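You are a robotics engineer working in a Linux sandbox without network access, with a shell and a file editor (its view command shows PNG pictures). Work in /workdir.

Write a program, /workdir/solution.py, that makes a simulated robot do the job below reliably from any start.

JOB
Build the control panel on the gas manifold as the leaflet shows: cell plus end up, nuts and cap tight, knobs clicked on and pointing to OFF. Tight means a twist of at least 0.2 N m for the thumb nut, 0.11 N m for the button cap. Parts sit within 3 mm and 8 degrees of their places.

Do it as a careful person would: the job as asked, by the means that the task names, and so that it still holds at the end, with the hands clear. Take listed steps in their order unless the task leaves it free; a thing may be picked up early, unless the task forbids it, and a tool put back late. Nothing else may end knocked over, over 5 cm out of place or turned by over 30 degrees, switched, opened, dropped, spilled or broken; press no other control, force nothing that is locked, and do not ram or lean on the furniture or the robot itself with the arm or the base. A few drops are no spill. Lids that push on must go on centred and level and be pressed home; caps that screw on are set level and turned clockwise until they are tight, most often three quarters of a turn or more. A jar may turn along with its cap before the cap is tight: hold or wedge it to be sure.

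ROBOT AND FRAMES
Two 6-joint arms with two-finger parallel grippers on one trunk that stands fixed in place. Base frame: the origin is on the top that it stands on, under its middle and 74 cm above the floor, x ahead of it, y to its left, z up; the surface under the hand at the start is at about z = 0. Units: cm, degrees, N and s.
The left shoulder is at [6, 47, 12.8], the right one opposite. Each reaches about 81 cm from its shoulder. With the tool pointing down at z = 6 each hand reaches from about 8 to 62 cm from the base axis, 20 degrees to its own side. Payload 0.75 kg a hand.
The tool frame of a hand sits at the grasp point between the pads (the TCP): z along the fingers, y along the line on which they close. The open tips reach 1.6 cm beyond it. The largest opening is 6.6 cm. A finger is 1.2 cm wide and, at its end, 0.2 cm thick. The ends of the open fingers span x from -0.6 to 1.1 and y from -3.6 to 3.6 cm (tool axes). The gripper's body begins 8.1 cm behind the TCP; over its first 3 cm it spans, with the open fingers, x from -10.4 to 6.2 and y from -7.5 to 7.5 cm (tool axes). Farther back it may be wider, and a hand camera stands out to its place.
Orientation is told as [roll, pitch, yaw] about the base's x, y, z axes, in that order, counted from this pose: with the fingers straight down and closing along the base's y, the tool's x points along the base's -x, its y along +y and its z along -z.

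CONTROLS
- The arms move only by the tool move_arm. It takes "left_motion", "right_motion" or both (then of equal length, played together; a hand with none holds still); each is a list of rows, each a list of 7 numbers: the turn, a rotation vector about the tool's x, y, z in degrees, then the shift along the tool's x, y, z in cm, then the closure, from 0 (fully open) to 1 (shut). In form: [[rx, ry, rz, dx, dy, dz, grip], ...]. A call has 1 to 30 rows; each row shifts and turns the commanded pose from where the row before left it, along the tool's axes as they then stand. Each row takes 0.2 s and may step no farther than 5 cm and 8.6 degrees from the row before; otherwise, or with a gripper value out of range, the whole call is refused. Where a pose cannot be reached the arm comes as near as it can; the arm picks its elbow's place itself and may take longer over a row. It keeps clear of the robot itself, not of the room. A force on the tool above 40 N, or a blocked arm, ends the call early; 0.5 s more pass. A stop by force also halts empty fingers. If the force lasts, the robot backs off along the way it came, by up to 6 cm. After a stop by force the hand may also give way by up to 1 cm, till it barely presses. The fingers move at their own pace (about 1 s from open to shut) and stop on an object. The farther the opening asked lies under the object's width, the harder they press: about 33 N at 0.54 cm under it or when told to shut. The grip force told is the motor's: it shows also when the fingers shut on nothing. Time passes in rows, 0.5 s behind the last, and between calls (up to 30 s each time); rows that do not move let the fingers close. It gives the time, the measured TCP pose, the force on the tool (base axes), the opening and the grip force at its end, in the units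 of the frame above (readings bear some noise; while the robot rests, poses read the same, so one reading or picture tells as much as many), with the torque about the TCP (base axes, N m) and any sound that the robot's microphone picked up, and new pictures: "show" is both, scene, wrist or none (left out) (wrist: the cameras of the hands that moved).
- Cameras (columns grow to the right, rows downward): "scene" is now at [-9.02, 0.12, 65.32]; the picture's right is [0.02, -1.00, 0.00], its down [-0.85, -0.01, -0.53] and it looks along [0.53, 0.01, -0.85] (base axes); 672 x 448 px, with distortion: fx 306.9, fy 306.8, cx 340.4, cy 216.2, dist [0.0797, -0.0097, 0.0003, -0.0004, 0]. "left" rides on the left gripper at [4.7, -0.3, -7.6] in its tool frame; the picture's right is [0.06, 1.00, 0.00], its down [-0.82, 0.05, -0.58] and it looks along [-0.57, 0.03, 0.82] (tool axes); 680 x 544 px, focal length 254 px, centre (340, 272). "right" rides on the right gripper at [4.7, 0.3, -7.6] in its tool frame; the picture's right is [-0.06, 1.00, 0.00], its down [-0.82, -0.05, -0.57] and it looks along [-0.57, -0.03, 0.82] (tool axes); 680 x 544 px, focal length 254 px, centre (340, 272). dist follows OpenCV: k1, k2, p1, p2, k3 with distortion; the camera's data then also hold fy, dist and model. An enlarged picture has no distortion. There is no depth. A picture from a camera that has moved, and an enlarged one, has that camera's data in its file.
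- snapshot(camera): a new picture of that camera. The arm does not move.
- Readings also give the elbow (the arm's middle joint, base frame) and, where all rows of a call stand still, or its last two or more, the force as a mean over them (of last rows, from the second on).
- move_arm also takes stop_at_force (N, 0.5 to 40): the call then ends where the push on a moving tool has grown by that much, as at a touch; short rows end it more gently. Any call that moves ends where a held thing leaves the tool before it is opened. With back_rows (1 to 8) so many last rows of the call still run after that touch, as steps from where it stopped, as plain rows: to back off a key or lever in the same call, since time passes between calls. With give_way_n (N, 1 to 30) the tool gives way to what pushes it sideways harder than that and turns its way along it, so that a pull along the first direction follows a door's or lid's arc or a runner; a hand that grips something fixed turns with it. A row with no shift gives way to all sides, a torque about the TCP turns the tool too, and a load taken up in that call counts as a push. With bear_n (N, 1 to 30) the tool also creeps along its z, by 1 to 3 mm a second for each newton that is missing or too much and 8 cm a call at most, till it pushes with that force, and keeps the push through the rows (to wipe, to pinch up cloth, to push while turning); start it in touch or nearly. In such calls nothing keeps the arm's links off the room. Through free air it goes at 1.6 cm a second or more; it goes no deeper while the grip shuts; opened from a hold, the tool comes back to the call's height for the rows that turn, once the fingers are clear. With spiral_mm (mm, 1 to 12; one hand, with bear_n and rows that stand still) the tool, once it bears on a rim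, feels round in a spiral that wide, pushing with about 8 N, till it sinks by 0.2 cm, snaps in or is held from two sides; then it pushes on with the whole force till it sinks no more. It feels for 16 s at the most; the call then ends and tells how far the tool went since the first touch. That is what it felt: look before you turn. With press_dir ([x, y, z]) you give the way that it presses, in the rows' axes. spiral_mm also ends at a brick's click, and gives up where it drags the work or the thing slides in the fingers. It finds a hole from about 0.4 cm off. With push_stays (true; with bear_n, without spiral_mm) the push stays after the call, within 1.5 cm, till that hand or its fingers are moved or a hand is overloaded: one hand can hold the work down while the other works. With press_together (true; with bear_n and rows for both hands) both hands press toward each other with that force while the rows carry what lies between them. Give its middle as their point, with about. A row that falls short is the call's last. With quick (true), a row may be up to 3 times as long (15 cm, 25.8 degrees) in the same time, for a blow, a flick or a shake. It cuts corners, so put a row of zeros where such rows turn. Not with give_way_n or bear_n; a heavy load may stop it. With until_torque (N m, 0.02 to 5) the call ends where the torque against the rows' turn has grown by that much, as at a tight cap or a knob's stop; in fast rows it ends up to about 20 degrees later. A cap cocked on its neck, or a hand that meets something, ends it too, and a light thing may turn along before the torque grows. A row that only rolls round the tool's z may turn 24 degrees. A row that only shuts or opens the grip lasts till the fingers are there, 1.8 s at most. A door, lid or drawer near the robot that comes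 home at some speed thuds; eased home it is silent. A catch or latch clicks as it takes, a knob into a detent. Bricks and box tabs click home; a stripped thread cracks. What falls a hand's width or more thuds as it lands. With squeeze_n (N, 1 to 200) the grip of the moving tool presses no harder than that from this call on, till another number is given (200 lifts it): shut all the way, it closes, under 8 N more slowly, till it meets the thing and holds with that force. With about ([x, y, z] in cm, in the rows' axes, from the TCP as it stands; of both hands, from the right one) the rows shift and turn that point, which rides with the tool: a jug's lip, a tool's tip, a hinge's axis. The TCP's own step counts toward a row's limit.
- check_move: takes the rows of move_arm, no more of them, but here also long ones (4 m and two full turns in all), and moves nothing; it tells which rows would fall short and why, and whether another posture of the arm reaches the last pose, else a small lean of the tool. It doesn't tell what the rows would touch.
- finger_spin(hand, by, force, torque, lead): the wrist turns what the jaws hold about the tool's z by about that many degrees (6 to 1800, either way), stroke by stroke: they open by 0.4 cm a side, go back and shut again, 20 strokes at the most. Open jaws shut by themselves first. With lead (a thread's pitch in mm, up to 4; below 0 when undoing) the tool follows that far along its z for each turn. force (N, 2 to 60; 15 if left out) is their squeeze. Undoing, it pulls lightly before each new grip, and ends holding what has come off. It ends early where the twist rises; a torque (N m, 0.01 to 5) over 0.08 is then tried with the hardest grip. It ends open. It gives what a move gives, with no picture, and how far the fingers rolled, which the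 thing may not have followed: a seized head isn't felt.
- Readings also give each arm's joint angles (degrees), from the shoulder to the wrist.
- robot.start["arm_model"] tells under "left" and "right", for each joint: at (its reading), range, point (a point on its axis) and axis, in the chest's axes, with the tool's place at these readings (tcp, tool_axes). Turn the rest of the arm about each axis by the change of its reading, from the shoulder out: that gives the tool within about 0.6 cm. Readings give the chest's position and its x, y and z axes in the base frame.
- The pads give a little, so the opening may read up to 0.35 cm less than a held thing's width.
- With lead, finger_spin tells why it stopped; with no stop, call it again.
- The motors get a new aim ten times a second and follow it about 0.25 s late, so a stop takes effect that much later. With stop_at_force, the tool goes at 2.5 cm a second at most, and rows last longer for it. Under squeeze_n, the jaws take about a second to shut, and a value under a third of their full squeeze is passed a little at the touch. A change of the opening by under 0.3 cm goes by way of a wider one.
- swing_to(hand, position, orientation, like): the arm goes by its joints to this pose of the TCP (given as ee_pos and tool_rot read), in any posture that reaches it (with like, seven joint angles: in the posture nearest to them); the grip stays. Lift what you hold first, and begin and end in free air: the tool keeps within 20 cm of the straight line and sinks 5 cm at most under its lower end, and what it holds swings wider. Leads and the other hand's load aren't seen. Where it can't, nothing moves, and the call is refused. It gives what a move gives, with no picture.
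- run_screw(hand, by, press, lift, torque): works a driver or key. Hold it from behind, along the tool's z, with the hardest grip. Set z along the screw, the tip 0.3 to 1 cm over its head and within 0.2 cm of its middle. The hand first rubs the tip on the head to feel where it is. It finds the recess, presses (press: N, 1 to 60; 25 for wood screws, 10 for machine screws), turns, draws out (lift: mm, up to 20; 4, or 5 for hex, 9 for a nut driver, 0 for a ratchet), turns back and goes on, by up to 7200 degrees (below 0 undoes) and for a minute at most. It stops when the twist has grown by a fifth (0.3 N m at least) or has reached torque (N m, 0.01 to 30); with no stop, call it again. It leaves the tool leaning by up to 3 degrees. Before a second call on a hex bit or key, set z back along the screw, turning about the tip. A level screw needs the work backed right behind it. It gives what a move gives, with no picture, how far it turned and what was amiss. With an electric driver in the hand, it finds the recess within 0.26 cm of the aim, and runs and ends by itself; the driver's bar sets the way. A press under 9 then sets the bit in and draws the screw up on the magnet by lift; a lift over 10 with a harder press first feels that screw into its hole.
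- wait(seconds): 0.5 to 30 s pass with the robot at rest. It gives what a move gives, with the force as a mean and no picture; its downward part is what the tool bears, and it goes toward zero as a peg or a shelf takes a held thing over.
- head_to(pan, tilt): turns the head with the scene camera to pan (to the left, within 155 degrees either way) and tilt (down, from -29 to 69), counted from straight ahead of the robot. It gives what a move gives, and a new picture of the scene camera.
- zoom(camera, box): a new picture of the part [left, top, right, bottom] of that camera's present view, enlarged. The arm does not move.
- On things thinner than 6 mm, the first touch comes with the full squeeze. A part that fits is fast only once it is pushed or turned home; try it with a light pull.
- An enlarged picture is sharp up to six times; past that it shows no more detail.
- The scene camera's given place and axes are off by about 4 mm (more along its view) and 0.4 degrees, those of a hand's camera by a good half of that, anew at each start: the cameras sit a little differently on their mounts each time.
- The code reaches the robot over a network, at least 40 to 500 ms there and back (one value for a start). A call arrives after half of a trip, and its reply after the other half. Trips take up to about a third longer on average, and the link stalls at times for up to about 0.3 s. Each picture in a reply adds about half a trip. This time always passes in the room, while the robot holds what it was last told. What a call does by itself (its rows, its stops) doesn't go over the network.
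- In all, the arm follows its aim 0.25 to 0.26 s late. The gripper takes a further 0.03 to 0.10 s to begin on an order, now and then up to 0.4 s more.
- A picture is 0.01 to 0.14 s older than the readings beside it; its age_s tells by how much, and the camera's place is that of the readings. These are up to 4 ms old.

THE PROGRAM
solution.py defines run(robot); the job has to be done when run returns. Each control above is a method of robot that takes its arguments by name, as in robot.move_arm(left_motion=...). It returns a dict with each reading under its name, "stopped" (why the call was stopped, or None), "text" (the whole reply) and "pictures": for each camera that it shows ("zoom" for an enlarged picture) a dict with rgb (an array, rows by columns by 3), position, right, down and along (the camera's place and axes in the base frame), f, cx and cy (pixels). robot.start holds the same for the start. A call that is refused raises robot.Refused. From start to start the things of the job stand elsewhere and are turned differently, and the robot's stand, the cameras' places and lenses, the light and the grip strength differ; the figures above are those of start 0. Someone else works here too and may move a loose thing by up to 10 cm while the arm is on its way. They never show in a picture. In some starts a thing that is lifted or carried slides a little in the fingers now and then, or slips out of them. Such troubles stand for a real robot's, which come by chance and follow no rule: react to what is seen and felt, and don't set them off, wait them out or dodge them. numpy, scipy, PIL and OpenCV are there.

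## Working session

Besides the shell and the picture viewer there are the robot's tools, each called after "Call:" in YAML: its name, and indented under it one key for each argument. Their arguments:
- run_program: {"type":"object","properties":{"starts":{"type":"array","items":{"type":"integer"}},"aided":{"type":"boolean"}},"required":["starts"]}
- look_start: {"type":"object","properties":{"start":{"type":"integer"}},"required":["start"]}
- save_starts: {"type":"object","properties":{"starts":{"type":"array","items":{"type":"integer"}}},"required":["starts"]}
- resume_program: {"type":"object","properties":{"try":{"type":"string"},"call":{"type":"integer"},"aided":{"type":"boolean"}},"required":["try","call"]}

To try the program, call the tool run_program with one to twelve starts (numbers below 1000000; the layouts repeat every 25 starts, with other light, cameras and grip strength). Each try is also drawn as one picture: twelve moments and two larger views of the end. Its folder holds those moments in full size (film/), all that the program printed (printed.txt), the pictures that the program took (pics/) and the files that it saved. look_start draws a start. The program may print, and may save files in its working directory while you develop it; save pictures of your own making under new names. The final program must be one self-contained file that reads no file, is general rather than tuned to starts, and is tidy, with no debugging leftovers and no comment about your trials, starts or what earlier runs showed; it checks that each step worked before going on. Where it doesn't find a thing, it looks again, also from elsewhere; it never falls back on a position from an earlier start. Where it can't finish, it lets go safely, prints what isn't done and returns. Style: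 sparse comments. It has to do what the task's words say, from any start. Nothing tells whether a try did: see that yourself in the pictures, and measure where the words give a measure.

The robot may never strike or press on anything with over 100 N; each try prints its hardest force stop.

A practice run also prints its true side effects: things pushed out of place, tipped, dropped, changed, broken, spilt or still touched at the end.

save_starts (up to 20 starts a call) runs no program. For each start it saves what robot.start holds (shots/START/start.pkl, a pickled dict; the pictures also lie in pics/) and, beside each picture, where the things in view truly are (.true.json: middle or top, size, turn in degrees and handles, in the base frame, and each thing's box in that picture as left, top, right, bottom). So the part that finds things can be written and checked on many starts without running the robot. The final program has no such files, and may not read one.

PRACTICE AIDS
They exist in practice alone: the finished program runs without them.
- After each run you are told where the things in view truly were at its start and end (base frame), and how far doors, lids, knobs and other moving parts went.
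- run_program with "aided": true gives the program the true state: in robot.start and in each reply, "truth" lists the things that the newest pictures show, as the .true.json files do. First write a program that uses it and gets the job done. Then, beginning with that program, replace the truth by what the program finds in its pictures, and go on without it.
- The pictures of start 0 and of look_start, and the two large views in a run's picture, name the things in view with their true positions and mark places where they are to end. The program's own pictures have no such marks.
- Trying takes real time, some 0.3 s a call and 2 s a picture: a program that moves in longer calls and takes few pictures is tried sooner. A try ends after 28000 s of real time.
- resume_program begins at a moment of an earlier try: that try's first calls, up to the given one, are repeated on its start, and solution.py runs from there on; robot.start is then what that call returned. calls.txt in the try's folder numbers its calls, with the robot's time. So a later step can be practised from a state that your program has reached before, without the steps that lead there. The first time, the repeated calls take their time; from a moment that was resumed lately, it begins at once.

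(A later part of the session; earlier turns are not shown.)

```bash
cd /workdir/dev; cat p90_bench.py
```

```text
# ---------------------------------------------------------------- the bench

FURNITURE = ((LEAFLET, (15.5, 2), (5, 8, 9)), (CARTON, (24, -44), (6, 8, 12)),
             (BOARD, (-8.3, -30.7), (5, 5, 6)), (BLOCK, (10, -27.5), (5, 5, 6)))
CALIBRATION_LOOKS = ((12, 0, 10), (14, -50, 0), (10, 45, 20), (6, 90, 25), (12, 90, 0), (14, 135, 0), (12, 180, 10))
COUNTS = {VALVE: 4, FASCIA: 1, NUT: 2, RING: 4, KNOB: 4, CELL: 1, CAP: 1}
IN_HAND = [0.25, 0.05, 0.2, 1.5, 5, 4]


class Bench:
    """What stands where, and the ways to look at it, take it and put it down."""

    def __init__(self, robot):
        self.robot = robot
        self.setbacks = (Trouble, robot.Refused, ValueError)  # a fit may break down on a bad picture
        self.arms = [Arm(robot, 'left'), Arm(robot, 'right')]
        self.first = robot.start['pictures']['scene']
        self.mat = mat_colour(self.first)
        self.scene_error, self.manifold = np.eye(4), np.eye(4)
        self.furniture, self.loose, self.fitted = [], [], []
        self.misjudged, self.phantoms, self.vain_hunts = [], [], []
        self.ground, self.taken_from, self.last_spot = Terrain([(STAND, np.eye(4))]), None, None

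    def assembly(self):
        return Shape(MANIFOLD, *[(thing.kind.shape, thing.T) for thing in self.fitted])

    def terrain(self, without=None):
        items = [(thing.kind.shape, thing.T) for thing in self.loose if thing is not without]
        return Terrain(items + [(thing.kind.shape, self.manifold @ thing.T) for thing in self.fitted], self.ground)

    def over_manifold(self, point, margin):
        return bool((np.abs(apply(inv(self.manifold), point)[:2]) < np.array([3.3, 20.7]) + margin).all())

    def lacking(self, kind):
        return COUNTS[kind] - sum(thing.kind is kind for thing in self.loose + self.fitted)

    def travel(self, arm, goal, speed=18.0):
        """Goes up, across and down, as low as is safe."""
        if not arm.aim_known:
            arm.set_aim()
        terrain, start = self.terrain(), arm.tool
        points = finger_points(round(max(arm.width, OPEN * (1 - arm.closure)), 1))
        if arm.load:
            points = np.r_[points, apply(arm.load.T, arm.load.kind.shape.cloud(0.6))]
        lowest = min(apply(T, points)[:, 2].min() - T[2, 3] for T in (start, goal))
        levels = max(start[2, 3], goal[2, 3], 6 - lowest) + np.array([0, 1, 2, 3.5, 5, 7, 10, -4, -8, -12, 14, 19])
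        y = SHOULDER_Y[arm.side]
        vias = ([], [pose((24, y / 2, 0), goal[:3, :3])], [pose((28, y / 4, 0), T[:3, :3]) for T in (start, goal)])
        for (above, margin), level, via in itertools.product(((2.5, 0.8), (1.5, 0.8), (1, 0.2)), levels, vias):
            way = [arm.raised(T, max(0, level - T[2, 3])) for T in (start, *via, goal)]
            if not all(arm.reaches(T) for T in way[1:]):
                continue
            poses = np.array([forward(arm.side, q) for A, B in zip(way, way[1:]) for q in arm.straight(A, B, 0.8)])
            if terrain.room(poses, points, above).min() >= margin and terrain.room(poses, PALM.cloud(2.0), above).min() > margin:
                first, last = (arm.raised(T, np.clip(level - T[2, 3], 0, 4)) for T in (start, goal))
                bends = [[T] * int(norm(T[:2, 3] - U[:2, 3]) > 0.2) for T, U in ((first, way[0]), (last, way[-1]))]
                return arm.move(*bends[0], *way, *bends[1], goal, speed=speed)
        raise Trouble('there is no free way')

    def park(self, arm):
        goal = pose((27, SHOULDER_Y[arm.side], 24), tool_axes(0))
        if norm(arm.tool[:3, 3] - goal[:3, 3]) > 3:
            self.travel(arm, goal)

    def use(self, arm):
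        for other in self.arms:
            if other is not arm:
                self.park(other)
        return arm

    # ------------------------------------------------------------ looking

    def scene_view(self, around=None, size=0.0):
        """A picture from the head, enlarged to about `size` cm around a point if one is given."""
        if around is None:
            picture = self.robot.snapshot(camera='scene')['pictures']['scene']
        else:
            picture = enlarge(self.robot, 'scene', self.first, apply(inv(camera_of(self.first)), around), size)
        view = View(picture, self.scene_error @ camera_of(picture))
        view.mat = self.mat
        return view

    def scene_tiles(self):
        for arm in self.arms:
            self.park(arm)
        tiles = [self.scene_view((x, y, 0), size) for x, size in ((50, 48), (18, 40)) for y in (29, -29)]
        for view in tiles:
            view.add_cover([(STAND, np.eye(4)), (self.assembly(), self.manifold)] + self.furniture)
        return tiles

    def hand_view(self, arm, around=None, size=0.0, without=None, panel=True):
        view = arm.shoot(around, size)
        view.add_cover([(thing.kind.shape, thing.T) for thing in self.loose if thing is not without]
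                       + self.furniture + [(self.assembly(), self.manifold)] * panel)
        return view

    def overviews(self, point):
        yield self.scene_view()
        yield self.scene_view(point, 50)
        for arm, yaw in zip(self.arms, (-45, 45)):
            self.travel(self.use(arm), arm.looking_at(point, yaw, 15, 34))
            yield arm.shoot()

    def set_up(self):
        """Finds the manifold and the furniture, and calibrates both arms on the manifold."""
        for arm in self.arms:
            self.park(arm)
        whole, middle = self.scene_view(), flat_pose(36, 0)
        fits = (find_fixed(view, MANIFOLD, middle, (14, 14, 12)) for view in self.overviews(middle[:3, 3]))
        guess = next((fit.T for fit in fits if fit.share > 0.7), None)
        if guess is None:
            raise Trouble('the manifold is not to be seen')
        self.furniture = [(shape, find_fixed(whole, shape, guess @ flat_pose(*near), spans).T)
                          for shape, near, spans in FURNITURE]
        self.ground = Terrain([(STAND, np.eye(4)), (MANIFOLD, guess), (WALL, guess)] + self.furniture)
        calibration = Calibration(self.arms, guess)
        for arm, s in zip(self.arms, (1, -1)):
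            fingers_seen = False
            for y, yaw, lean in CALIBRATION_LOOKS:
                if not fingers_seen:
                    fingers_seen = calibration.see_fingers(arm, arm.shoot(apply(arm.tool, Z), 8))
                point = apply(calibration.manifold, (0, s * y, 3))
                goal = arm.looking_at(point, -s * yaw, lean, 22)
                if arm.reaches(goal, 3):
                    self.travel(self.use(arm), goal)
                    calibration.see_manifold(arm, arm.shoot(point, 30), MANIFOLD)
            self.note('calibrated', None, None, arm.side, fingers_seen, calibration.count(arm), arm.offsets)
            if calibration.count(arm) < 3:
                raise Trouble(f'the {arm.side} arm could not be calibrated')
        self.manifold = calibration.manifold
        self.scene_error = self.manifold @ inv(find_fixed(whole, MANIFOLD, self.manifold, (2, 2, 3)).T)
        self.furniture = [(shape, self.scene_error @ T) for shape, T in self.furniture]
        self.ground = Terrain([(STAND, np.eye(4)), (MANIFOLD, self.manifold), (WALL, self.manifold)] + self.furniture)

    def survey(self):
        """Finds the loose parts from the head; those that it misses stay where they were last seen."""
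        tiles, before = self.scene_tiles(), self.loose
        self.loose = [thing for thing in before if thing.studied]
        if self.lacking(FASCIA):
            self.admit([find_fascia(self.scene_view(), tiles)], 1.1)
        for view in tiles:
            view.add_cover([(thing.kind.shape, thing.T) for thing in self.loose])
        parts = find_parts(tiles, [kind for kind in COUNTS if kind is not FASCIA])
        self.admit([thing for thing in parts if self.ground.height[self.ground.cells(thing.middle)] < 0.5], 1.1)
        self.admit([Thing(thing.kind, thing.T, 1.0) for thing in before], 0)

    def admit(self, things, least):
        for thing in things:
            others = self.loose + [other for other in self.misjudged if other.kind is thing.kind]
            if (thing.score > least and self.lacking(thing.kind) > 0
                    and all(norm(thing.middle - other.middle) > 2 for other in others)):
                self.loose.append(thing)

    def look_round(self, point, distance, count):
        """Brings a hand in turn to poses that look at the point from well apart, and yields its arm."""
        terrain, assembly = self.terrain(), self.assembly()
        near = apply(inv(self.manifold), grid(pose(point + Z), [1, 1, 1, 0, 0, 0], [1] * 6)[:, :3, 3])
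        options = []
        for arm in self.arms:
            goals = np.array([arm.looking_at(point, yaw, lean, d) for yaw in range(0, 360, 20)
                              for lean in (0, 12, 24) for d in (distance, distance + 5)])
            eyes = (goals @ arm.mount)[:, :3, 3]
            free = (terrain.room(goals, finger_points(OPEN), 2) > 1) & (terrain.room(goals, PALM.cloud(2.0), 2.5) > 1)
            hidden = np.array([assembly.hides(near, eye).mean() for eye in apply(inv(self.manifold), eyes)])
            costs = np.where(free, strain(arm.side, goals) + 8 * hidden + 0.2 * norm(eyes - point, axis=1), np.inf)
            options.append((np.isfinite(costs).sum(), arm, goals, costs, unit(eyes - point)))
        _, arm, goals, costs, sights = max(options, key=lambda option: option[0])
        for _ in range(count):
            best = costs.argmin()
            if np.isfinite(costs[best]):
                arm.closure = 0.0
                self.travel(self.use(arm), goals[best])
                yield arm
                costs += 8 * np.exp(-(norm(sights - sights[best], axis=1) / 0.6) ** 2)

    def locate(self, kind, point):
        """Studies a spot from several sides, and gives the part that lies there, if any."""
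        size = 2 * kind.radius + 11
        views = [self.hand_view(arm, point, size) for arm in self.look_round(point, max(20, size / 1.7), 3)]
        if not views:
            return None
        places = [self.manifold @ T for step in STEPS if step.kind is kind for T in step.places]
        thing = find_anyhow(views, kind, point, [T for T in places if norm((T[:3, 3] - point)[:2]) < 4.5])
        for view in views:
            self.note('locate', view, [(kind.shape, thing.T)], kind.name, round(thing.score, 2), thing.middle, thing.T[2, :3], round(thing.floor, 2))
        known = [other.middle for other in self.loose + self.phantoms]
        known += [apply(self.manifold, other.middle) for other in self.fitted if other.kind is kind]
        if thing.score < 1.1 or any(max(norm(way[:2]), way[2]) < 0.9 for way in thing.middle - np.reshape(known, (-1, 3))):
            return None
        self.loose.append(thing)
        return thing

    def leads(self, kind):
        """Spots where a lost part may lie, the likeliest first."""
        terrain = self.terrain()

        def spots(view):
            return [terrain.hit(view.eye, view.ray(uv)) for uv in patches(view, kind)] if kind is not FASCIA else []

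        def spots_near(point):
            return [spot for arm in self.look_round(np.array(point), 27, 1) for spot in spots(self.hand_view(arm))]

        if self.last_spot is not None:
            yield from sorted(spots_near(self.last_spot), key=lambda spot: norm(spot - self.last_spot))[:2]
            yield self.last_spot
        for view in self.scene_tiles():
            view.add_cover([(thing.kind.shape, thing.T) for thing in self.loose])
            yield from spots(view)
        for side in (1, -1):
            for x, y in ((45, 10), (25, 10), (25, 32), (50, 30), (45, 52)):
                yield from spots_near((x, side * y, 0.0))
        yield from apply(self.manifold, [(0, y, 4) for y in np.linspace(-17, 17, 6)])

    def hunt(self, kind):
        tried = []
        for spot in self.leads(kind):
            if all(norm(spot[:2] - other[:2]) > 3 for other in tried):
                tried.append(spot)
                if self.locate(kind, spot) and self.lacking(kind) <= 0:
                    return
        self.misjudged, self.phantoms = [], []
        self.vain_hunts.append(kind)

    def look_again(self, arm, thing, afresh=False):
        """Corrects a loose part's pose and tells whether it is there; afresh, it may rest in any way near its place."""
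        kind, span = thing.kind, 1.5 if afresh else 0.4
        view = self.hand_view(arm, thing.middle, 2 * (kind.radius + span) + 2, thing)
        guesses = [thing.T]
        if afresh and kind is FASCIA:
            guesses += [thing.T @ flat_pose(0, y, 0, yaw) for y in range(-9, 10, 3) for yaw in (0, 180)]
        elif afresh and not thing.studied:
            guesses += resting_poses(kind, *thing.middle[:2])
        found = identify(view, kind, guesses, span, [1, 1, 0.3, 0.01, 0.01, 10])
        self.note('look', view, [(kind.shape, found.T)], kind.name, round(found.score, 2), gap(found.T, thing.T))
        if found.score + 0.2 * (not found.upright) < (1.2 if afresh and not thing.studied else 0.95):
            return False
        if not (kind.turns and (kind is not KNOB or found.upright)) and angle_between(thing.T[:3, 2], found.T[:3, 2]) < 30:
            found.T[:3, :3] = swing(thing.T[:3, 2], found.T[:3, 2]) @ thing.T[:3, :3]
        thing.T = found.T
        return True

    def look_in_hand(self, arm, needed=True):
        """Corrects the held part's pose in the tool's frame."""
        load, kind = arm.load, arm.load.kind
        view = arm.shoot(apply(arm.tool, load.middle), 2 * kind.radius + 5)
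        view.add_cover([(self.assembly(), self.manifold)])
        view = view.seen_from(view.tool)
        fit = settle(view, kind, load.T, IN_HAND, 0.35)
        if fit.share < 0.75:
            pads = pose(1.2 * Z)
            tilted = [pads @ pose(R=turn(a * Y)) @ inv(pads) @ load.T
                      for a in np.linspace(-1, 1, 19) * min(72, 120 / kind.radius)]
            starts = [search(view, kind.shape, grid(T, [1, 0, 1, 0, 0, 0], [0.1] * 6), 8, kind.radius / 12)[0] for T in tilted]
            fit = max([fit] + [settle(view, kind, T, IN_HAND, 0.25) for T in starts],
                      key=lambda f: f.share + agreement(view, kind, f.T) + 0.08 * (f is fit))
        self.note('hand', view, [(kind.shape, fit.T)], round(fit.share, 2), gap(fit.T, load.T), arm.width)
        if fit.share > 0.5:
            load.T = fit.T
        elif needed:
            raise Trouble(f'the {kind.name} does not sit well in the hand')

    # ------------------------------------------------------------ taking and putting down

    def give_up_on(self, thing, reason):
        self.loose.remove(thing)
        self.misjudged.append(thing)
        self.last_spot = thing.middle
        raise Trouble(reason)

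    def grip(self, arm, thing, grasp):
        """Takes hold of the part. Gives False if it lies otherwise than was planned for."""
        planned, name = thing.T @ grasp.T, thing.kind.name
        arm.closure = 1 - grasp.opening / OPEN
        self.travel(arm, arm.raised(planned, 6.5))
        arm.set_aim()
        if not self.look_again(arm, thing, afresh=True):
            self.give_up_on(thing, f'the {name} is not where it was')
        change = gap(thing.T @ grasp.T, planned)
        if norm(change[:3]) > 1.2 or norm(change[3:]) > 12:
            return False
        arm.move(arm.raised(thing.T @ grasp.T, 5), arm.raised(thing.T @ grasp.T, 2.2), speed=8, stop_at_force=16)
        if not self.look_again(arm, thing):
            self.give_up_on(thing, f'the {name} is not where it was')
        goal = thing.T @ grasp.T
        arm.move(goal, speed=4, stop_at_force=14)
        arm.trim(goal, 1.3 * Z)
        for _ in range(6):
            if arm.miss(goal, 1.3 * Z)[2] < -0.2 and arm.force[2] < 6:
                arm.creep(-0.15 * Z, arm.miss(goal, 1.3 * Z), 1.3 * Z)
        arm.set_width(0)
        self.note('grip', None, None, inv(goal)[:3, :3] @ arm.miss(goal, 1.3 * Z)[:3], arm.width, arm.reply[arm.side + '_gripper_force'], arm.force)
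        if grasp.makeshift and 0.4 < arm.width < grasp.opening - 0.4:
            squared = thing.kind is VALVE and abs(arm.width - 2.33) < 0.15  # its body has spun flat against the pads
            spin = flat_pose(0, 0, 0, squared * ((heading(grasp.T[:3, 1]) + 45) % 90 - 45))
            thing.T, grasp = thing.T @ spin, Grasp(inv(spin) @ grasp.T, arm.width + 0.12, grasp.makeshift)
        if not arm.holds(grasp):
            self.give_up_on(thing, f'the grip missed the {name}')
        held = inv(arm.tool) @ thing.T
        arm.load = Thing(thing.kind, shifted(held, -apply(held @ grasp.T, 1.2 * Z)[1] * Y))
        arm.grasp, self.taken_from = grasp, thing
        self.loose.remove(thing)
        return True

    def costs_for_load(self, arm, poses, lean_cost):
        """What it costs the hand to bring the held part to each of the poses."""
        grasp, terrain = arm.grasp, self.terrain()
        slid = gap(arm.load.T, inv(grasp.T))
        if norm(slid[:3]) > 0.6 or norm(slid[3:]) > 7:
            grasp = Grasp(inv(arm.load.T), grasp.width)
        return np.array([grasp_costs(terrain, T, [grasp], lean_cost)[self.arms.index(arm), 0] for T in poses])

    def lower(self, arm, place, steer_to, floor, force):
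        """Lowers the held part in steps till it bears, strays or is `floor` over the place, steering it down to `steer_to`."""
        first, pauses = gap(place, arm.tool @ arm.load.T), 0
        for _ in range(45):
            miss = gap(place, arm.tool @ arm.load.T)
            if -miss[2] < floor or arm.force[2] > force or norm((miss - first)[:2]) > 0.7:
                break
            steering = -miss[2] > steer_to and arm.force[2] < 3.3
            pause = steering and -miss[2] < steer_to + 0.45 and norm(miss[:2]) > 0.05 and pauses < 5
            pauses += pause
            arm.creep(-0.25 * Z * (not pause), 0.75 * miss * (1, 1, 0, 0, 0, 1) * steering, arm.load.T[:3, 3])
            self.note('   step', None, None, gap(arm.tool @ arm.load.T, place), arm.force, pause)
        self.note('lowered', None, None, -miss, arm.force, _, pauses)

    def let_go(self, arm):
        arm.relax()
        arm.set_width(arm.grasp.opening)
        arm.load = None
        arm.move(arm.raised(arm.tool, 4), speed=6)

    def set_down(self, arm, stop=None):
        """Puts the held part on the table: at the stop, or else where that is easiest."""
        load, taken = arm.load, self.taken_from
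        if stop is None or not np.isfinite(self.costs_for_load(arm, [stop], 0.5)[0]):
            stops = [taken.T] * int(taken.floor < 0.6 or load.kind is FASCIA)
            stops += table_poses(self.terrain(), taken, STOPS) if load.kind is not FASCIA else []
            costs = self.costs_for_load(arm, stops, 0.5) + [0.03 * norm(T[:2, 3] - arm.tool[:2, 3]) for T in stops]
            if np.isinf(costs.min()) and load.kind is not FASCIA:
                raise Trouble(f'the {load.kind.name} cannot be set level as it is held')
            stop = stops[costs.argmin()]
        self.travel(arm, arm.raised(stop @ inv(load.T), 1.5), speed=14)
        self.look_in_hand(arm, needed=False)
        goal = shifted(stop @ inv(load.T), 0.7 * Z)
        arm.move(goal, speed=4)
        arm.trim(goal, load.T[:3, 3], side=0.4, height=0.4, tilt=1.0, spin=3)
        self.lower(arm, stop, np.inf, -0.9, 4.5)
        thing = Thing(load.kind, pose((*(arm.tool @ load.T)[:2, 3], stop[2, 3]), stop[:3, :3]), 9)
        self.loose.append(thing)
        self.let_go(arm)
        if not self.look_again(arm, thing, afresh=True):
            self.give_up_on(thing, f'the {load.kind.name} did not stay where it was put')

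    def free_hand(self, arm):
        """Puts down what the hand still holds, and lifts it clear."""
        if arm.load and arm.holds(arm.grasp):
            try:
                arm.move(arm.raised(arm.tool, 2), speed=5)
                self.set_down(arm)
            except self.setbacks as trouble:
                print(f'Setback while putting down: {trouble}.')
                self.note('TROUBLE setting down', None, None, trouble)
                if arm.load:
                    self.touch_down(arm)
        arm.load = None
        arm.set_width(min(OPEN, arm.width + 1.2))
        arm.follow(arm.path([arm.raised(arm.tool, 4)], 5))

    def touch_down(self, arm):
        """Lowers the held part just as it is held: onto a free spot if it can, else onto whatever is under it."""
        points = np.r_[finger_points(round(arm.width, 1)), apply(arm.load.T, arm.load.kind.shape.cloud(0.3))]
        spot = self.terrain().free_spot(arm.tool[:2, 3], arm.load.kind.radius + 5)
        with contextlib.suppress(*self.setbacks):
            self.travel(arm, pose((*spot, 10), arm.tool[:3, :3]), speed=14)
        height = apply(arm.tool, points)[:, 2].min() - 0.1
        arm.follow(arm.path([shifted(arm.tool, -height * Z)], 2.5), stop_at_force=10)
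        self.last_spot = apply(arm.tool, Z)
```

```bash
cd /workdir/dev; cat p95_job.py
```

```text
# ---------------------------------------------------------------- the job

TRIES_PER_PART = 9
KNOB_ON_STEM = 0.9


class Job(Bench):
    def __init__(self, robot):
        super().__init__(robot)
        self.tries, self.picks, self.handled, self.finished = 0, [], None, None

    def open_places(self, step):
        return [T for T in step.places
                if not any(thing.kind is step.kind and norm(thing.T[:3, 3] - T[:3, 3]) < 1 for thing in self.fitted)]

    def sites(self, step):
        """The step's open places, turned in all the ways that the part may sit."""
        return np.array([T @ flat_pose(0, 0, 0, yaw) for T in self.open_places(step)
                         for yaw in range(0, 1 if step.kind.turns else 360, 30)])

    def goals(self, step):
        return shifted(self.manifold, max(0, step.floor) * Z) @ self.sites(step)

    def site_under(self, step, T, height):
        """The open place that a part at T sits on, at most so high over it, or None."""
        for site in self.open_places(step):
            local = inv(self.manifold @ site) @ T
            tilt = norm(turn_of(local)) if step.kind in (VALVE, FASCIA) else angle_between(local[:3, 2], Z)
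            if norm(local[:2, 3]) < 0.3 and local[2, 3] < height and tilt < 8:
                return site
        return None

    def in_the_way(self, thing):
        """Whether the part lies on the manifold, or the finished panel would leave no good way to take it."""
        if thing.kind is FASCIA or thing.score >= 9 or not self.over_manifold(thing.middle, 8):
            return False
        return self.over_manifold(thing.middle, 0) or grasp_costs(self.finished, thing.T, grasps_for(thing, False), 0.5).min() > 4

    def next_leg(self, step):
        """The part to move next and the way: first any that is in the way, last any that hems in the one needed."""
        urgent = sorted(filter(self.in_the_way, self.loose), key=lambda thing: (thing.floor < 0.6, thing.kind is not step.kind))
        needed = sorted((thing for thing in self.loose if thing.kind is step.kind), key=lambda thing: -thing.score)
        hemming = [thing for thing in self.loose if any(0 < norm(thing.middle - other.middle) < 7 for other in needed)]
        for thing in urgent + needed + hemming:
            own = next(other for other in STEPS if other.kind is thing.kind)
            direct = own is step and (thing.upright or thing.kind is not KNOB)
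            if self.open_places(own) and (direct or thing.kind is not FASCIA):
                leg = plan(self.terrain(thing), thing, self.goals(own), own.lean_cost, self.picks, direct)
                if leg:
                    return thing, leg
        if not needed:
            raise Trouble(f'no {step.kind.name} is in sight')
        doubtful = min(needed, key=lambda thing: thing.studied)
        self.phantoms += [doubtful] * doubtful.studied
        self.give_up_on(doubtful, f'the {step.kind.name} cannot be taken as it seems to lie')

    def sight_site(self, arm, site, kind, T):
        """A view of a place on the manifold, with a part at T in or over it, and the fit of that place."""
        guess = self.manifold @ site
        view = self.hand_view(arm, apply(guess, Z), max(12, 3 * kind.radius), panel=False)
        cover, view.cover = view.cover, view.cover + [(kind.shape, T)]
        shape, scale = Shape((self.assembly(), inv(site))), view.scale_at(guess[:3, 3])
        start = search(view, shape, grid(guess, [0.35, 0.35, 0, 0, 0, 0], [0.05] * 6), 3, 0.15)[0]
        fit = refine([view], shape, start, [0.2, 0.2, 0.1, 0.3, 0.3, 0.4], max(3, 0.12 * scale), 0.12, guess)
        self.note('site', view, [(shape, fit.T)], round(fit.share, 2), gap(fit.T, guess))
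        view.cover = cover + [(shape, fit.T)]
        return view, fit

    def sight_mouth(self, arm, place):
        """Fits the cell's place anew from the tube's mouth, right under the held cell."""
        view = arm.shoot(apply(place, MOUTH_HEIGHT * Z), 6.5)
        view.add_cover([(CELL.shape, arm.tool @ arm.load.T)])
        fit = refine([view], MOUTH, place, [0.2, 0.2, 0.001, 0.01, 0.01, 0.01], 10, 0.05)
        self.note('mouth', view, [(MOUTH, fit.T), (CELL.shape, arm.tool @ arm.load.T)], round(fit.share, 2), gap(fit.T, place))
        return fit

    def line_up(self, arm, step, site):
        """Brings the held part close over its place, and gives the place as seen."""
        load = arm.load
        tool = self.manifold @ site @ inv(load.T)
        aside = -8 * self.manifold[:3, 0] if load.kind is FASCIA else -(load.kind.radius + 0.8) * unit(tool[:3, 0] * (1, 1, 0))
        clear = self.assembly().cloud(0.6)[:, 2].max() + 2.2 - site[2, 3]
        for way in (aside, 1.7 * aside):
            self.travel(arm, arm.raised(shifted(tool, way), clear), speed=14)
            arm.set_aim()
            self.look_in_hand(arm)
            if np.isinf(self.costs_for_load(arm, [shifted(self.manifold @ site, max(0, step.floor) * Z)], 0)[0]):
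                raise Trouble(f'the {load.kind.name} has turned in the hand')
            _, seen = self.sight_site(arm, site, load.kind, arm.tool @ load.T)
            if seen.share >= 0.4:
                break
        else:
            raise Trouble('the manifold does not look as it should')
        goal = arm.raised(seen.T @ inv(load.T), clear)
        arm.move(goal, speed=5)
        arm.trim(goal, load.T[:3, 3], side=0.3, height=1.2, tilt=3, spin=0.6 if load.kind is FASCIA else 3)
        arm.move(shifted(seen.T @ inv(load.T), step.hover * Z), speed=4, stop_at_force=16)
        if load.kind is CELL:
            seen = self.sight_mouth(arm, seen.T)
        else:
            self.look_in_hand(arm)
        goal = shifted(seen.T @ inv(load.T), step.hover * Z)
        self.note('hover', None, None, arm.miss(goal, load.T[:3, 3]), arm.force)
        arm.trim(goal, load.T[:3, 3], side=0.1, height=0.45, spin=0.2 if load.kind is FASCIA else 1.0)
        return seen.T

    def height_over(self, arm, seen):
        """The held part's height over its place; infinite if it is off to the side or askew."""
        self.look_in_hand(arm, needed=False)
        miss = gap(arm.tool @ arm.load.T, seen)
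        return miss[2] if norm(miss[:2]) < 0.5 and norm(miss[3:5]) < 12 else np.inf

    def press_home(self, arm, step, seen):
        """Lowers the held part into its place, and tells whether it went in."""
        arm.heard.clear()
        self.lower(arm, seen, step.entry, step.floor, step.push)
        height = self.height_over(arm, seen)
        if step.kind is KNOB:
            if not arm.clicked and KNOB_ON_STEM < height < step.entry + 0.15:
                arm.relax()
                arm.feel_for_hole(step.push, 3)
                height = self.height_over(arm, seen)
                self.note('felt', None, None, gap(arm.tool @ arm.load.T, seen), arm.heard, arm.force)
            if not arm.clicked and height < KNOB_ON_STEM:
                self.lower(arm, seen, np.inf, step.floor, 19)
                height = self.height_over(arm, seen)
        elif step.kind is not CELL and step.home < height < np.inf:
            arm.feel_for_hole(step.push, 3)
            self.lower(arm, seen, np.inf, step.floor, step.push)
            height = self.height_over(arm, seen)
        self.note('inserted', None, None, step.kind.name, gap(arm.tool @ arm.load.T, seen), arm.heard)
        arm.relax()
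        self.note('relaxed', None, None, round(height, 2), gap(arm.tool @ arm.load.T, seen), arm.force)
        return arm.clicked or not arm.popped and max(height, gap(arm.tool @ arm.load.T, seen)[2] - 0.5) < step.home

    def insert(self, arm, step):
        """Puts the held part into the open place that suits the hand best; gives that place, and the same as seen."""
        goals = self.goals(step)
        costs = self.costs_for_load(arm, goals, min(step.lean_cost, 20))
        for thing in self.loose:
            costs[norm(goals[:, :2, 3] - thing.middle[:2], axis=1) < 3] = np.inf
        if step.thread:
            costs += arm.joints_for(goals @ inv(arm.load.T))[:, 5] / 150
        if not np.isfinite(costs.min()):
            raise Trouble(f'the {step.kind.name} cannot be put in as it is held')
        site = self.sites(step)[costs.argmin()]
        for _ in range(3):
            seen = self.line_up(arm, step, site)
            if step.thread and angle_between(arm.load.T[:3, 2], -Z) > 6:
                raise Trouble(f'the {step.kind.name} has slid in the hand')
            if self.press_home(arm, step, seen):
                return site, seen
            arm.move(arm.raised(arm.tool, step.hover + 0.3 - gap(arm.tool @ arm.load.T, seen)[2]), speed=3)
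        raise Trouble(f'the {step.kind.name} does not go in')

    def tighten(self, arm, step, seen):
        """Screws the held part down stroke by stroke, and tightens it with the hardest grip."""
        (torque, strokes), borne = step.thread, np.inf
        load, arm.load = arm.load, None
        for stroke in range(2 * strokes):
            resists = (arm.roll(150 - arm.aim[5], 15, until_torque=0.12 if stroke else 0.25)
                       or arm.twist > 0.16 or stroke >= strokes)
            self.note('stroke', None, None, stroke, round(arm.q[5]), round(arm.twist, 2), bool(resists), apply(arm.tool, Z) - seen[:3, 3], arm.width)
            arm.set_width(arm.grasp.width + 0.9)
            arm.roll((-60 if resists else -150) - arm.aim[5], 23)
            upright = swing(arm.tool[:3, 2], -seen[:3, 2]) @ arm.tool[:3, :3]
            arm.trim(pose(apply(seen, (arm.grasp.T[2, 3] + 0.2) * Z), upright), Z, side=0.1, tilt=1.5, spin=10)
            arm.set_width(0, 200 if resists else 15)
            if not arm.holds(arm.grasp):
                break
            if resists and (borne := self.wrench(arm, torque)) > torque + 0.13:
                return
        if borne < 0.12 and arm.holds(arm.grasp):
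            arm.load = load
            raise Trouble(f'the {step.kind.name} has missed its thread')
        raise Trouble(f'the {step.kind.name} does not get tight')

    def wrench(self, arm, torque):
        """Turns on in small steps, and gives the twist that was borne; the wrist's friction shows in it."""
        borne, last = 0.0, 0.0
        for angle in range(0, 75, 3):
            arm.roll(3, 4)
            borne, last = max(borne, min(last, arm.twist)), arm.twist
            if borne > torque + 0.22 or angle > 20 and borne < 0.12:
                break
        self.note('wrench', None, None, angle + 3, round(borne, 2), arm.heard)
        return borne

    def seen_in_place(self, arm, kind, site):
        view, seen = self.sight_site(arm, site, kind, self.manifold @ site)
        fits = [settle(view, kind, shifted(seen.T, h * Z), [0.1, 0.1, 0.4, 1, 1, 5 * kind.turns], 0.25) for h in (0, 0.4)]
        fit = max(fits, key=lambda f: f.share)
        miss = gap(fit.T, seen.T)
        self.note('fitted', view, [(kind.shape, fit.T)], kind.name, round(fit.share, 2), miss)
        down = miss[2] < (0.7 if arm.clicked or kind in (NUT, CAP) else 0.4)
        square = norm(miss[3:]) < 7 and not (kind is KNOB and abs(miss[5]) > 3.3 + 0.7 * self.tries)
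        return fit.share > 0.55 and norm(miss[:2]) < 0.3 and down and square

    def check_fitted(self, arm, step, site):
        """Makes sure that the part sits in its place: from where the hand is, or else from other sides."""
        self.last_spot = apply(self.manifold @ site, step.kind.middle)
        if arm.popped:
            raise Trouble(f'the {step.kind.name} has come unclicked')
        arms = itertools.chain([arm], self.look_round(self.last_spot, max(17, 1.2 * step.kind.radius), 2))
        if not any(self.seen_in_place(arm, step.kind, site) for arm in arms):
            raise Trouble(f'the {step.kind.name} is not in its place')
        self.fitted.append(Thing(step.kind, site))

    def advance(self, step):
        """Takes a part one leg on its way."""
        self.last_spot = None
        for thing in self.loose if step.kind is not KNOB and not step.thread else ():
            site = self.site_under(step, thing.T, 0.3) if thing.kind is step.kind else None
            if site is not None:
                self.loose.remove(thing)
                return self.fitted.append(Thing(step.kind, site))
        thing, leg = self.next_leg(step)
        arm = self.use(self.arms[leg.hand])
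        self.note('PLAN', None, None, thing.kind.name, arm.side, thing.middle, round(thing.T[2, 2], 1), '->', None if leg.stop is None else (leg.stop[:3, 3], round(leg.stop[2, 2], 1)), 'width', leg.grasp.width, 'lean %.0f' % angle_between((thing.T @ leg.grasp.T)[:3, 2], -Z))
        thing.score += 1
        self.handled = thing.kind
        self.picks.append((leg.hand, thing.T @ leg.grasp.T))
        if not self.grip(arm, thing, leg.grasp):
            return self.picks.pop()
        site = self.site_under(step, thing.T, step.entry - 0.3) if thing.kind is step.kind else None
        if site is not None:
            seen = pose((*thing.T[:2, 3], site[2, 3]), swing(thing.T[:3, 2], Z) @ thing.T[:3, :3])
            if step.kind is KNOB:
                seen[:3, :3] = self.manifold[:3, :3]
                arm.trim(seen @ inv(arm.load.T), arm.load.T[:3, 3], side=0.3, height=9, tilt=9)
        if site is None or not self.press_home(arm, step, seen):
            arm.move(arm.raised(arm.tool, 2.0), speed=6)
            self.look_in_hand(arm, needed=leg.stop is None)
            if leg.stop is not None:
                return self.set_down(arm, leg.stop)
            site, seen = self.insert(arm, step)
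        if step.thread:
            self.tighten(arm, step, seen)
        self.let_go(arm)
        self.check_fitted(arm, step, site)

    def get_ready(self):
        """Frees the hands and takes stock."""
        self.withdraw()
        if self.finished is None:
            self.set_up()
            parts = [(step.kind.shape, self.manifold @ T) for step in STEPS for T in step.places]
            self.finished = Terrain(parts, self.ground)
        if (self.handled and self.lacking(self.handled) > 0
                and self.last_spot is not None and self.over_manifold(self.last_spot, 2)):
            self.locate(self.handled, self.last_spot)
        self.survey()
        for kind in COUNTS:
            if self.lacking(kind) > 0 and self.vain_hunts.count(kind) < 3:
                self.hunt(kind)

    def withdraw(self):
        for arm in sorted(self.arms, key=lambda arm: abs(arm.tool[1, 3] - SHOULDER_Y[arm.side]), reverse=True):
            if arm.load or arm.tool[2, 3] < 20:
                self.last_spot = self.terrain().hit(apply(arm.tool, (0, 0, -8)), -Z) if self.last_spot is None else self.last_spot
                self.free_hand(arm)
            self.park(arm)

    def build(self, ready=False):
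        for step in STEPS:
            self.tries = 0
            while left := len(self.open_places(step)):
                if self.tries >= TRIES_PER_PART + 2 * (step is STEPS[0]):
                    return
                try:
                    if not ready:
                        self.get_ready()
                    ready = True
                    self.advance(step)
                except self.setbacks as trouble:
                    print(f'Setback: {trouble}.')
                    self.note('TROUBLE', None, None, trouble, traceback.format_exc()[-700:] if isinstance(trouble, ValueError) else '')
                    ready = False
                self.tries += 1
                if len(self.open_places(step)) < left:
                    self.tries, self.picks = 0, []

    def finish(self):
        for _ in range(3):
            try:
                self.withdraw()
                break
            except self.setbacks as trouble:
                print(f'Setback while withdrawing: {trouble}.')
        left = [f'{len(self.open_places(step))} x {step.kind.name}' for step in STEPS if self.open_places(step)]
        print('Not fitted: ' + ', '.join(left) + '.' if left else 'The panel is built.')


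def run(robot):
    job = Job(robot)
    job.build()
    job.finish()
```

```bash
cd /workdir/dev; cat p3_parts.py; cat p1_geom.py | head -40
```

```text
# ---------------------------------------------------------------- the parts
# The manifold's frame lies on the mat under its middle, x to the rear (OFF), y to the gas inlet.

SEATS = (13.6, 6.8, 0.0, -6.8)
STUDS = (18.65, -18.65)
TUBE = -13.33
PLATE_TOP, RAIL_TOP, POST_TOP, TUBE_TOP, STUD_TOP = 0.8, 2.96, 5.18, 6.52, 6.76


def manifold_shape():
    bodies = [box(-3.32, 3.32, -20.68, 20.68, 0, PLATE_TOP, bevel=0.1),
              box(-1.2, 1.2, -9.15, 16.0, PLATE_TOP, RAIL_TOP, bevel=0.06, foot=True),
              (Lathe([(1.075, 2.18), (1.075, TUBE_TOP)], bore=0.75, foot=False), flat_pose(0, TUBE)),
              (Lathe([(1.27, PLATE_TOP), (1.27, 2.18)]), flat_pose(0, TUBE))]
    for y in SEATS:
        bodies += [Mark((0, y, RAIL_TOP), 0.48),
                   box(-1.68, -1.37, y - 0.98, y + 0.98, PLATE_TOP, 4.15, bevel=0.05, foot=True),
                   box(1.62, 2.26, y + 0.61, y + 0.95, PLATE_TOP, 4.3, bevel=0.05),
                   box(1.62, 2.26, y - 0.95, y - 0.61, PLATE_TOP, 4.3, bevel=0.05)]
    a = np.radians(np.arange(6) * 60)
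    for y in STUDS:
        bodies += [Prism(np.c_[0.8 * np.cos(a), y + 0.8 * np.sin(a)], PLATE_TOP, POST_TOP, foot=True),
                   (Lathe([(0.29, POST_TOP), (0.29, STUD_TOP - 0.12), (0.2, STUD_TOP)], foot=False), flat_pose(0, y))]
    return Shape(*bodies)


MANIFOLD = manifold_shape()
FASCIA_TOP = 5.38
MOUTH_HEIGHT = 4.32
MOUTH = Shape(Lathe([(1.075, 3.4), (1.075, MOUTH_HEIGHT)], bore=0.75, foot=False))
LEAFLET = Shape((box(0, 0.3, -21.2, 21.2, 0, 30, foot=True), pose(R=turn(30 * Y))))
CARTON = Shape(box(0, 10, -11, 11, 0, 12.2, foot=True))
WALL = Shape(box(37.5, 42, -80, 80, 69.8, 70))
BOARD = Shape(box(-6.5, 6.5, -6, 6, 0, 1.6), *[Mark((x, y, 1.6), 0.48) for x in (-3.6, 3.6) for y in (-3.25, 3.25)])
BLOCK = Shape(box(-2, 2, -2, 2, 0, 2.2, foot=True), Mark((0, 0, 2.2), 0.75))
STAND = Shape((Lathe([(5.6, 0), (5.6, 3)]), np.eye(4)), (Lathe([(3.0, 0), (3.0, 42)]), pose(R=turn(-6 * Y))),
              *[(Lathe(profile), flat_pose(6, y)) for y in (47, -47)
                for profile in ([(11.5, 0), (11.5, 2)], [(8, 0), (7.5, 15)])])


class Grip:
    """A way to hold a part: the point between the pads, their line (None: any across z), the width, the tips' depth.

    A makeshift grip serves only to move the part on the table; the higher its number, the poorer it is.
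    A grip by the corner has the tips' lowest corners at that point.
    """

    def __init__(self, centre, axis, width, depth, makeshift=0, by_corner=False):
        self.centre, self.axis, self.width, self.depth = centre, axis, width, depth
        self.makeshift, self.by_corner = makeshift, by_corner


class Kind:
    """A kind of part, upright on its frame's origin, with x along its nozzle or pointer."""

    def __init__(self, name, colour, body, trim, size, grips, rests, turns=False, ribs=0.0):
        self.name, self.colour, self.grips, self.turns, self.ribs = name, colour, grips, turns, ribs
        self.body, self.trim, self.shape = body, trim, Shape(body, trim)
        self.radius, self.height = size
        self.middle = self.height / 2 * Z
        self.rests = [np.eye(4)] + [self.laid(turn(vector)) for vector in rests]

    def laid(self, R):
        """The pose in which the part, turned by R, touches the table under its middle."""
        return pose(-R @ self.middle * (1, 1, 0) - Z * (self.shape.cloud(0.1) @ R[2]).min(), R)


NOZZLE = (Lathe([(0.49, 1.2), (0.49, 2.28), (0.27, 2.56)]), pose(1.9 * Z, turn(90 * Y)))
VALVE_BRASS = Shape(box(-1.185, 1.185, -1.185, 1.185, 0.86, 3.03, bevel=0.15, foot=True),
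                    Lathe([(0.32, 0), (0.445, 0.15), (0.445, 0.86)]), Lathe([(0.745, 3.03), (0.745, 3.67), (0.57, 3.85)]),
                    NOZZLE)
VALVE = Kind('valve', 'brass', VALVE_BRASS, Shape(Lathe([(0.39, 3.85), (0.39, 5.17)], foot=False, flat=-0.2)), (2.6, 5.2),
             [Grip(2.0 * Z, Y, 2.4, 0.45), Grip(0.7 * X + 1.9 * Z, X, 3.8, 0.6), Grip(2.6 * Z, Z, 5.2, 0.45, 1),
              Grip(2.6 * Z, None, 3.15, 0.9, 1), Grip(3.3 * Z, None, 3.15, 0.9, 1.5), Grip(3.45 * Z, None, 1.49, 0.3, 5),
              Grip(4.8 * Z, None, 0.7, 0.9, 5), Grip(0.3 * Z, None, 0.9, 0.45, 5)],
             [-90 * Y, 90 * X, -90 * X], turns=True)
CHANNEL = Shape(box(-3, 3, -20.4, 20.4, 1.65, 1.8),
                *[Hull(list(itertools.product((2.85 * s, 2.98 * s), (-20.38, 20.38), (0.02, 1.7)))) for s in (1, -1)],
                *[Wire((3 * s, -20.4, 0), (3 * s, 20.4, 0), 0.4) for s in (1, -1)])
FASCIA = Kind('fascia', 'steel', CHANNEL,
              Shape(Mark((0, TUBE, 1.8), 1.16), *[Mark((0, y, 1.8), 0.82 if y in SEATS else 0.35) for y in SEATS + STUDS]),
              (20.6, 1.8), [Grip(y * Y + Z, X, 6.0, 0.4) for y in (0, -2, 2, -4, 4)], [], turns=True)
NUT = Kind('thumb nut', 'blue', Shape(Lathe([(1.27, 0.5), (1.27, 1.66)]), Lathe([(0.76, 0), (0.76, 0.5)])),
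           Shape(Mark((0, 0, 1.66), 0.327), Mark((0, 0, 0), 0.327, facing=-1)), (1.3, 1.7),
           [Grip(1.1 * Z, None, 2.5, 0.7), Grip(1.1 * Z, None, 2.5, 0.0, 1), Grip(0.83 * Z, Z, 1.66, 0.3, 1)],
           [180 * Y, 90 * Y], ribs=0.05)
RING = Kind('dial ring', 'steel',
            Shape(Lathe([(2.4, 0), (2.4, 0.24)], bore=2.3, rim=False),
                  Lathe([(2.354, 0.24), (2.354, 1.18)], bore=2.055, foot=False)),
            Shape(Mark((0, 0, 0.2), 0.835), Mark((0, 0, 0), 0.835, facing=-1)), (2.4, 1.2),
            [Grip(0.65 * Z, None, 4.8, 0.3), Grip(0.6 * Z, None, 4.8, 0.0, 1)], [180 * Y, 90 * Y])
KNOB = Kind('knob', 'black',
            Shape(Lathe([(1.89, 0), (1.89, 0.51), (1.8, 0.72)], creases=0),
                  Lathe([(1.8, 0.72), (1.717, 2.47), (1.59, 2.6)], foot=False, creases=0)),
            Shape(Mark((0, 0, 2.6), outline=[(0.28, -0.148), (1.6, -0.148), (1.6, 0.148), (0.28, 0.148)])), (1.9, 2.6),
            [Grip(1.8 * Z, None, 3.5, 0.35), Grip(1.3 * Z, Z, 2.6, 0.3, 1)], [180 * Y, 94 * Y], turns=True)
CELL = Kind('cell', 'brass', Shape(Lathe([(0.708, 0.28), (0.708, 3.74)], creases=1)),
            Shape(Lathe([(0.708, 3.74), (0.708, 4.62)], foot=False, creases=1),
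                  Lathe([(0.66, 4.62), (0.65, 4.83)], foot=False, creases=1),
                  Lathe([(0.257, 4.83), (0.257, 4.98)]), Hull(list(itertools.product((-0.45, 0.45), (-0.45, 0.45), (0, 0.3))))),
            (0.72, 5.0),
            [Grip(4.1 * Z, None, 1.42, 0.2), Grip(3.9 * Z, None, 1.42, 0.05), Grip(2.5 * Z, Z, 5.0, 0.3, 1)], [90 * Y])
CAP = Kind('button cap', 'red', Shape(Lathe([(1.58, 0), (1.58, 1.9), (1.43, 2.04)])),
           Shape(Lathe([(0.79, 2.04), (0.79, 2.31)])), (1.6, 2.35),
           [Grip(1.1 * Z, None, 3.15, 0.45), Grip(1.15 * Z, Z, 2.3, 0.3, 1), Grip(1.95 * Z, None, 1.58, 0.0, 1, True)],
           [180 * Y, 90 * Y], ribs=0.05)


class Thing:
    """A part and its pose; it is `studied` if that was found from several sides."""

    def __init__(self, kind, T, score=0.0, studied=False):
        self.kind, self.T, self.score, self.studied = kind, T, score, studied

    @property
    def middle(self):
        return apply(self.T, self.kind.middle)

    @property
    def floor(self):
        return apply(self.T, self.kind.shape.cloud(0.2))[:, 2].min()

    @property
    def upright(self):
        return bool(self.T[2, 2] > 0.85)


class Step:
    """A step of the leaflet.

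    Heights count from the part's place: at `hover` it is still clear, at `entry` it meets its guides, under `home` it is in,
    and it is not lowered past `floor`. A thread is the twist asked for and the strokes that it takes.
    """

    def __init__(self, kind, places, hover, entry, home, push, lean_cost, floor=-0.5, thread=None):
        self.kind, self.places = kind, [flat_pose(0, y, z) for y, z in places]
        self.hover, self.entry, self.home, self.floor = hover, entry, home, floor
        self.push, self.lean_cost, self.thread = push, lean_cost, thread


STEPS = (Step(VALVE, [(y, 2.1) for y in SEATS], 2.0, 1.2, 0.3, 10, 1.5),
         Step(FASCIA, [(0, FASCIA_TOP - FASCIA.height)], 2.7, 1.9, 0.3, 7, 4),
         Step(NUT, [(y, FASCIA_TOP) for y in STUDS], 2.2, 1.4, 0.9, 6, 1e4, thread=(0.2, 8)),
         Step(RING, [(y, FASCIA_TOP) for y in SEATS], 2.6, 0.7, 0.3, 6, 1.5),
         Step(KNOB, [(y, 5.98) for y in SEATS], 2.1, 1.35, 0.3, 12, 3),
         Step(CELL, [(TUBE, 2.2)], 5.1, 4.35, 1.7, 7, 20, floor=1.15),
         Step(CAP, [(TUBE, 5.65)], 2.2, 1.3, 0.75, 6, 1e4, thread=(0.11, 4)))


"""Builds the burner panel: valves, fascia, thumb nuts, dial rings, knobs, cell and button cap.

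Lengths are in cm, angles in degrees, poses are 4 x 4 matrices.
"""
import contextlib
import copy
import functools
import itertools
import re

import cv2
import numpy as np
from scipy import ndimage
from scipy.optimize import least_squares
from scipy.spatial import ConvexHull
from scipy.spatial.transform import Rotation

# ---------------------------------------------------------------- geometry

X, Y, Z = np.eye(3)
DOWN = np.diag([-1.0, 1.0, -1.0])
inv = np.linalg.inv
norm = np.linalg.norm


def unit(v):
    return v / np.maximum(norm(v, axis=-1, keepdims=True), 1e-9)


def turn(vector):
    return Rotation.from_rotvec(vector, degrees=True).as_matrix()


def turn_of(R):
    return Rotation.from_matrix(R[:3, :3]).as_rotvec(degrees=True)


def pose(p=(0, 0, 0), R=None):
    T = np.eye(4)
    T[:3, 3] = p
```

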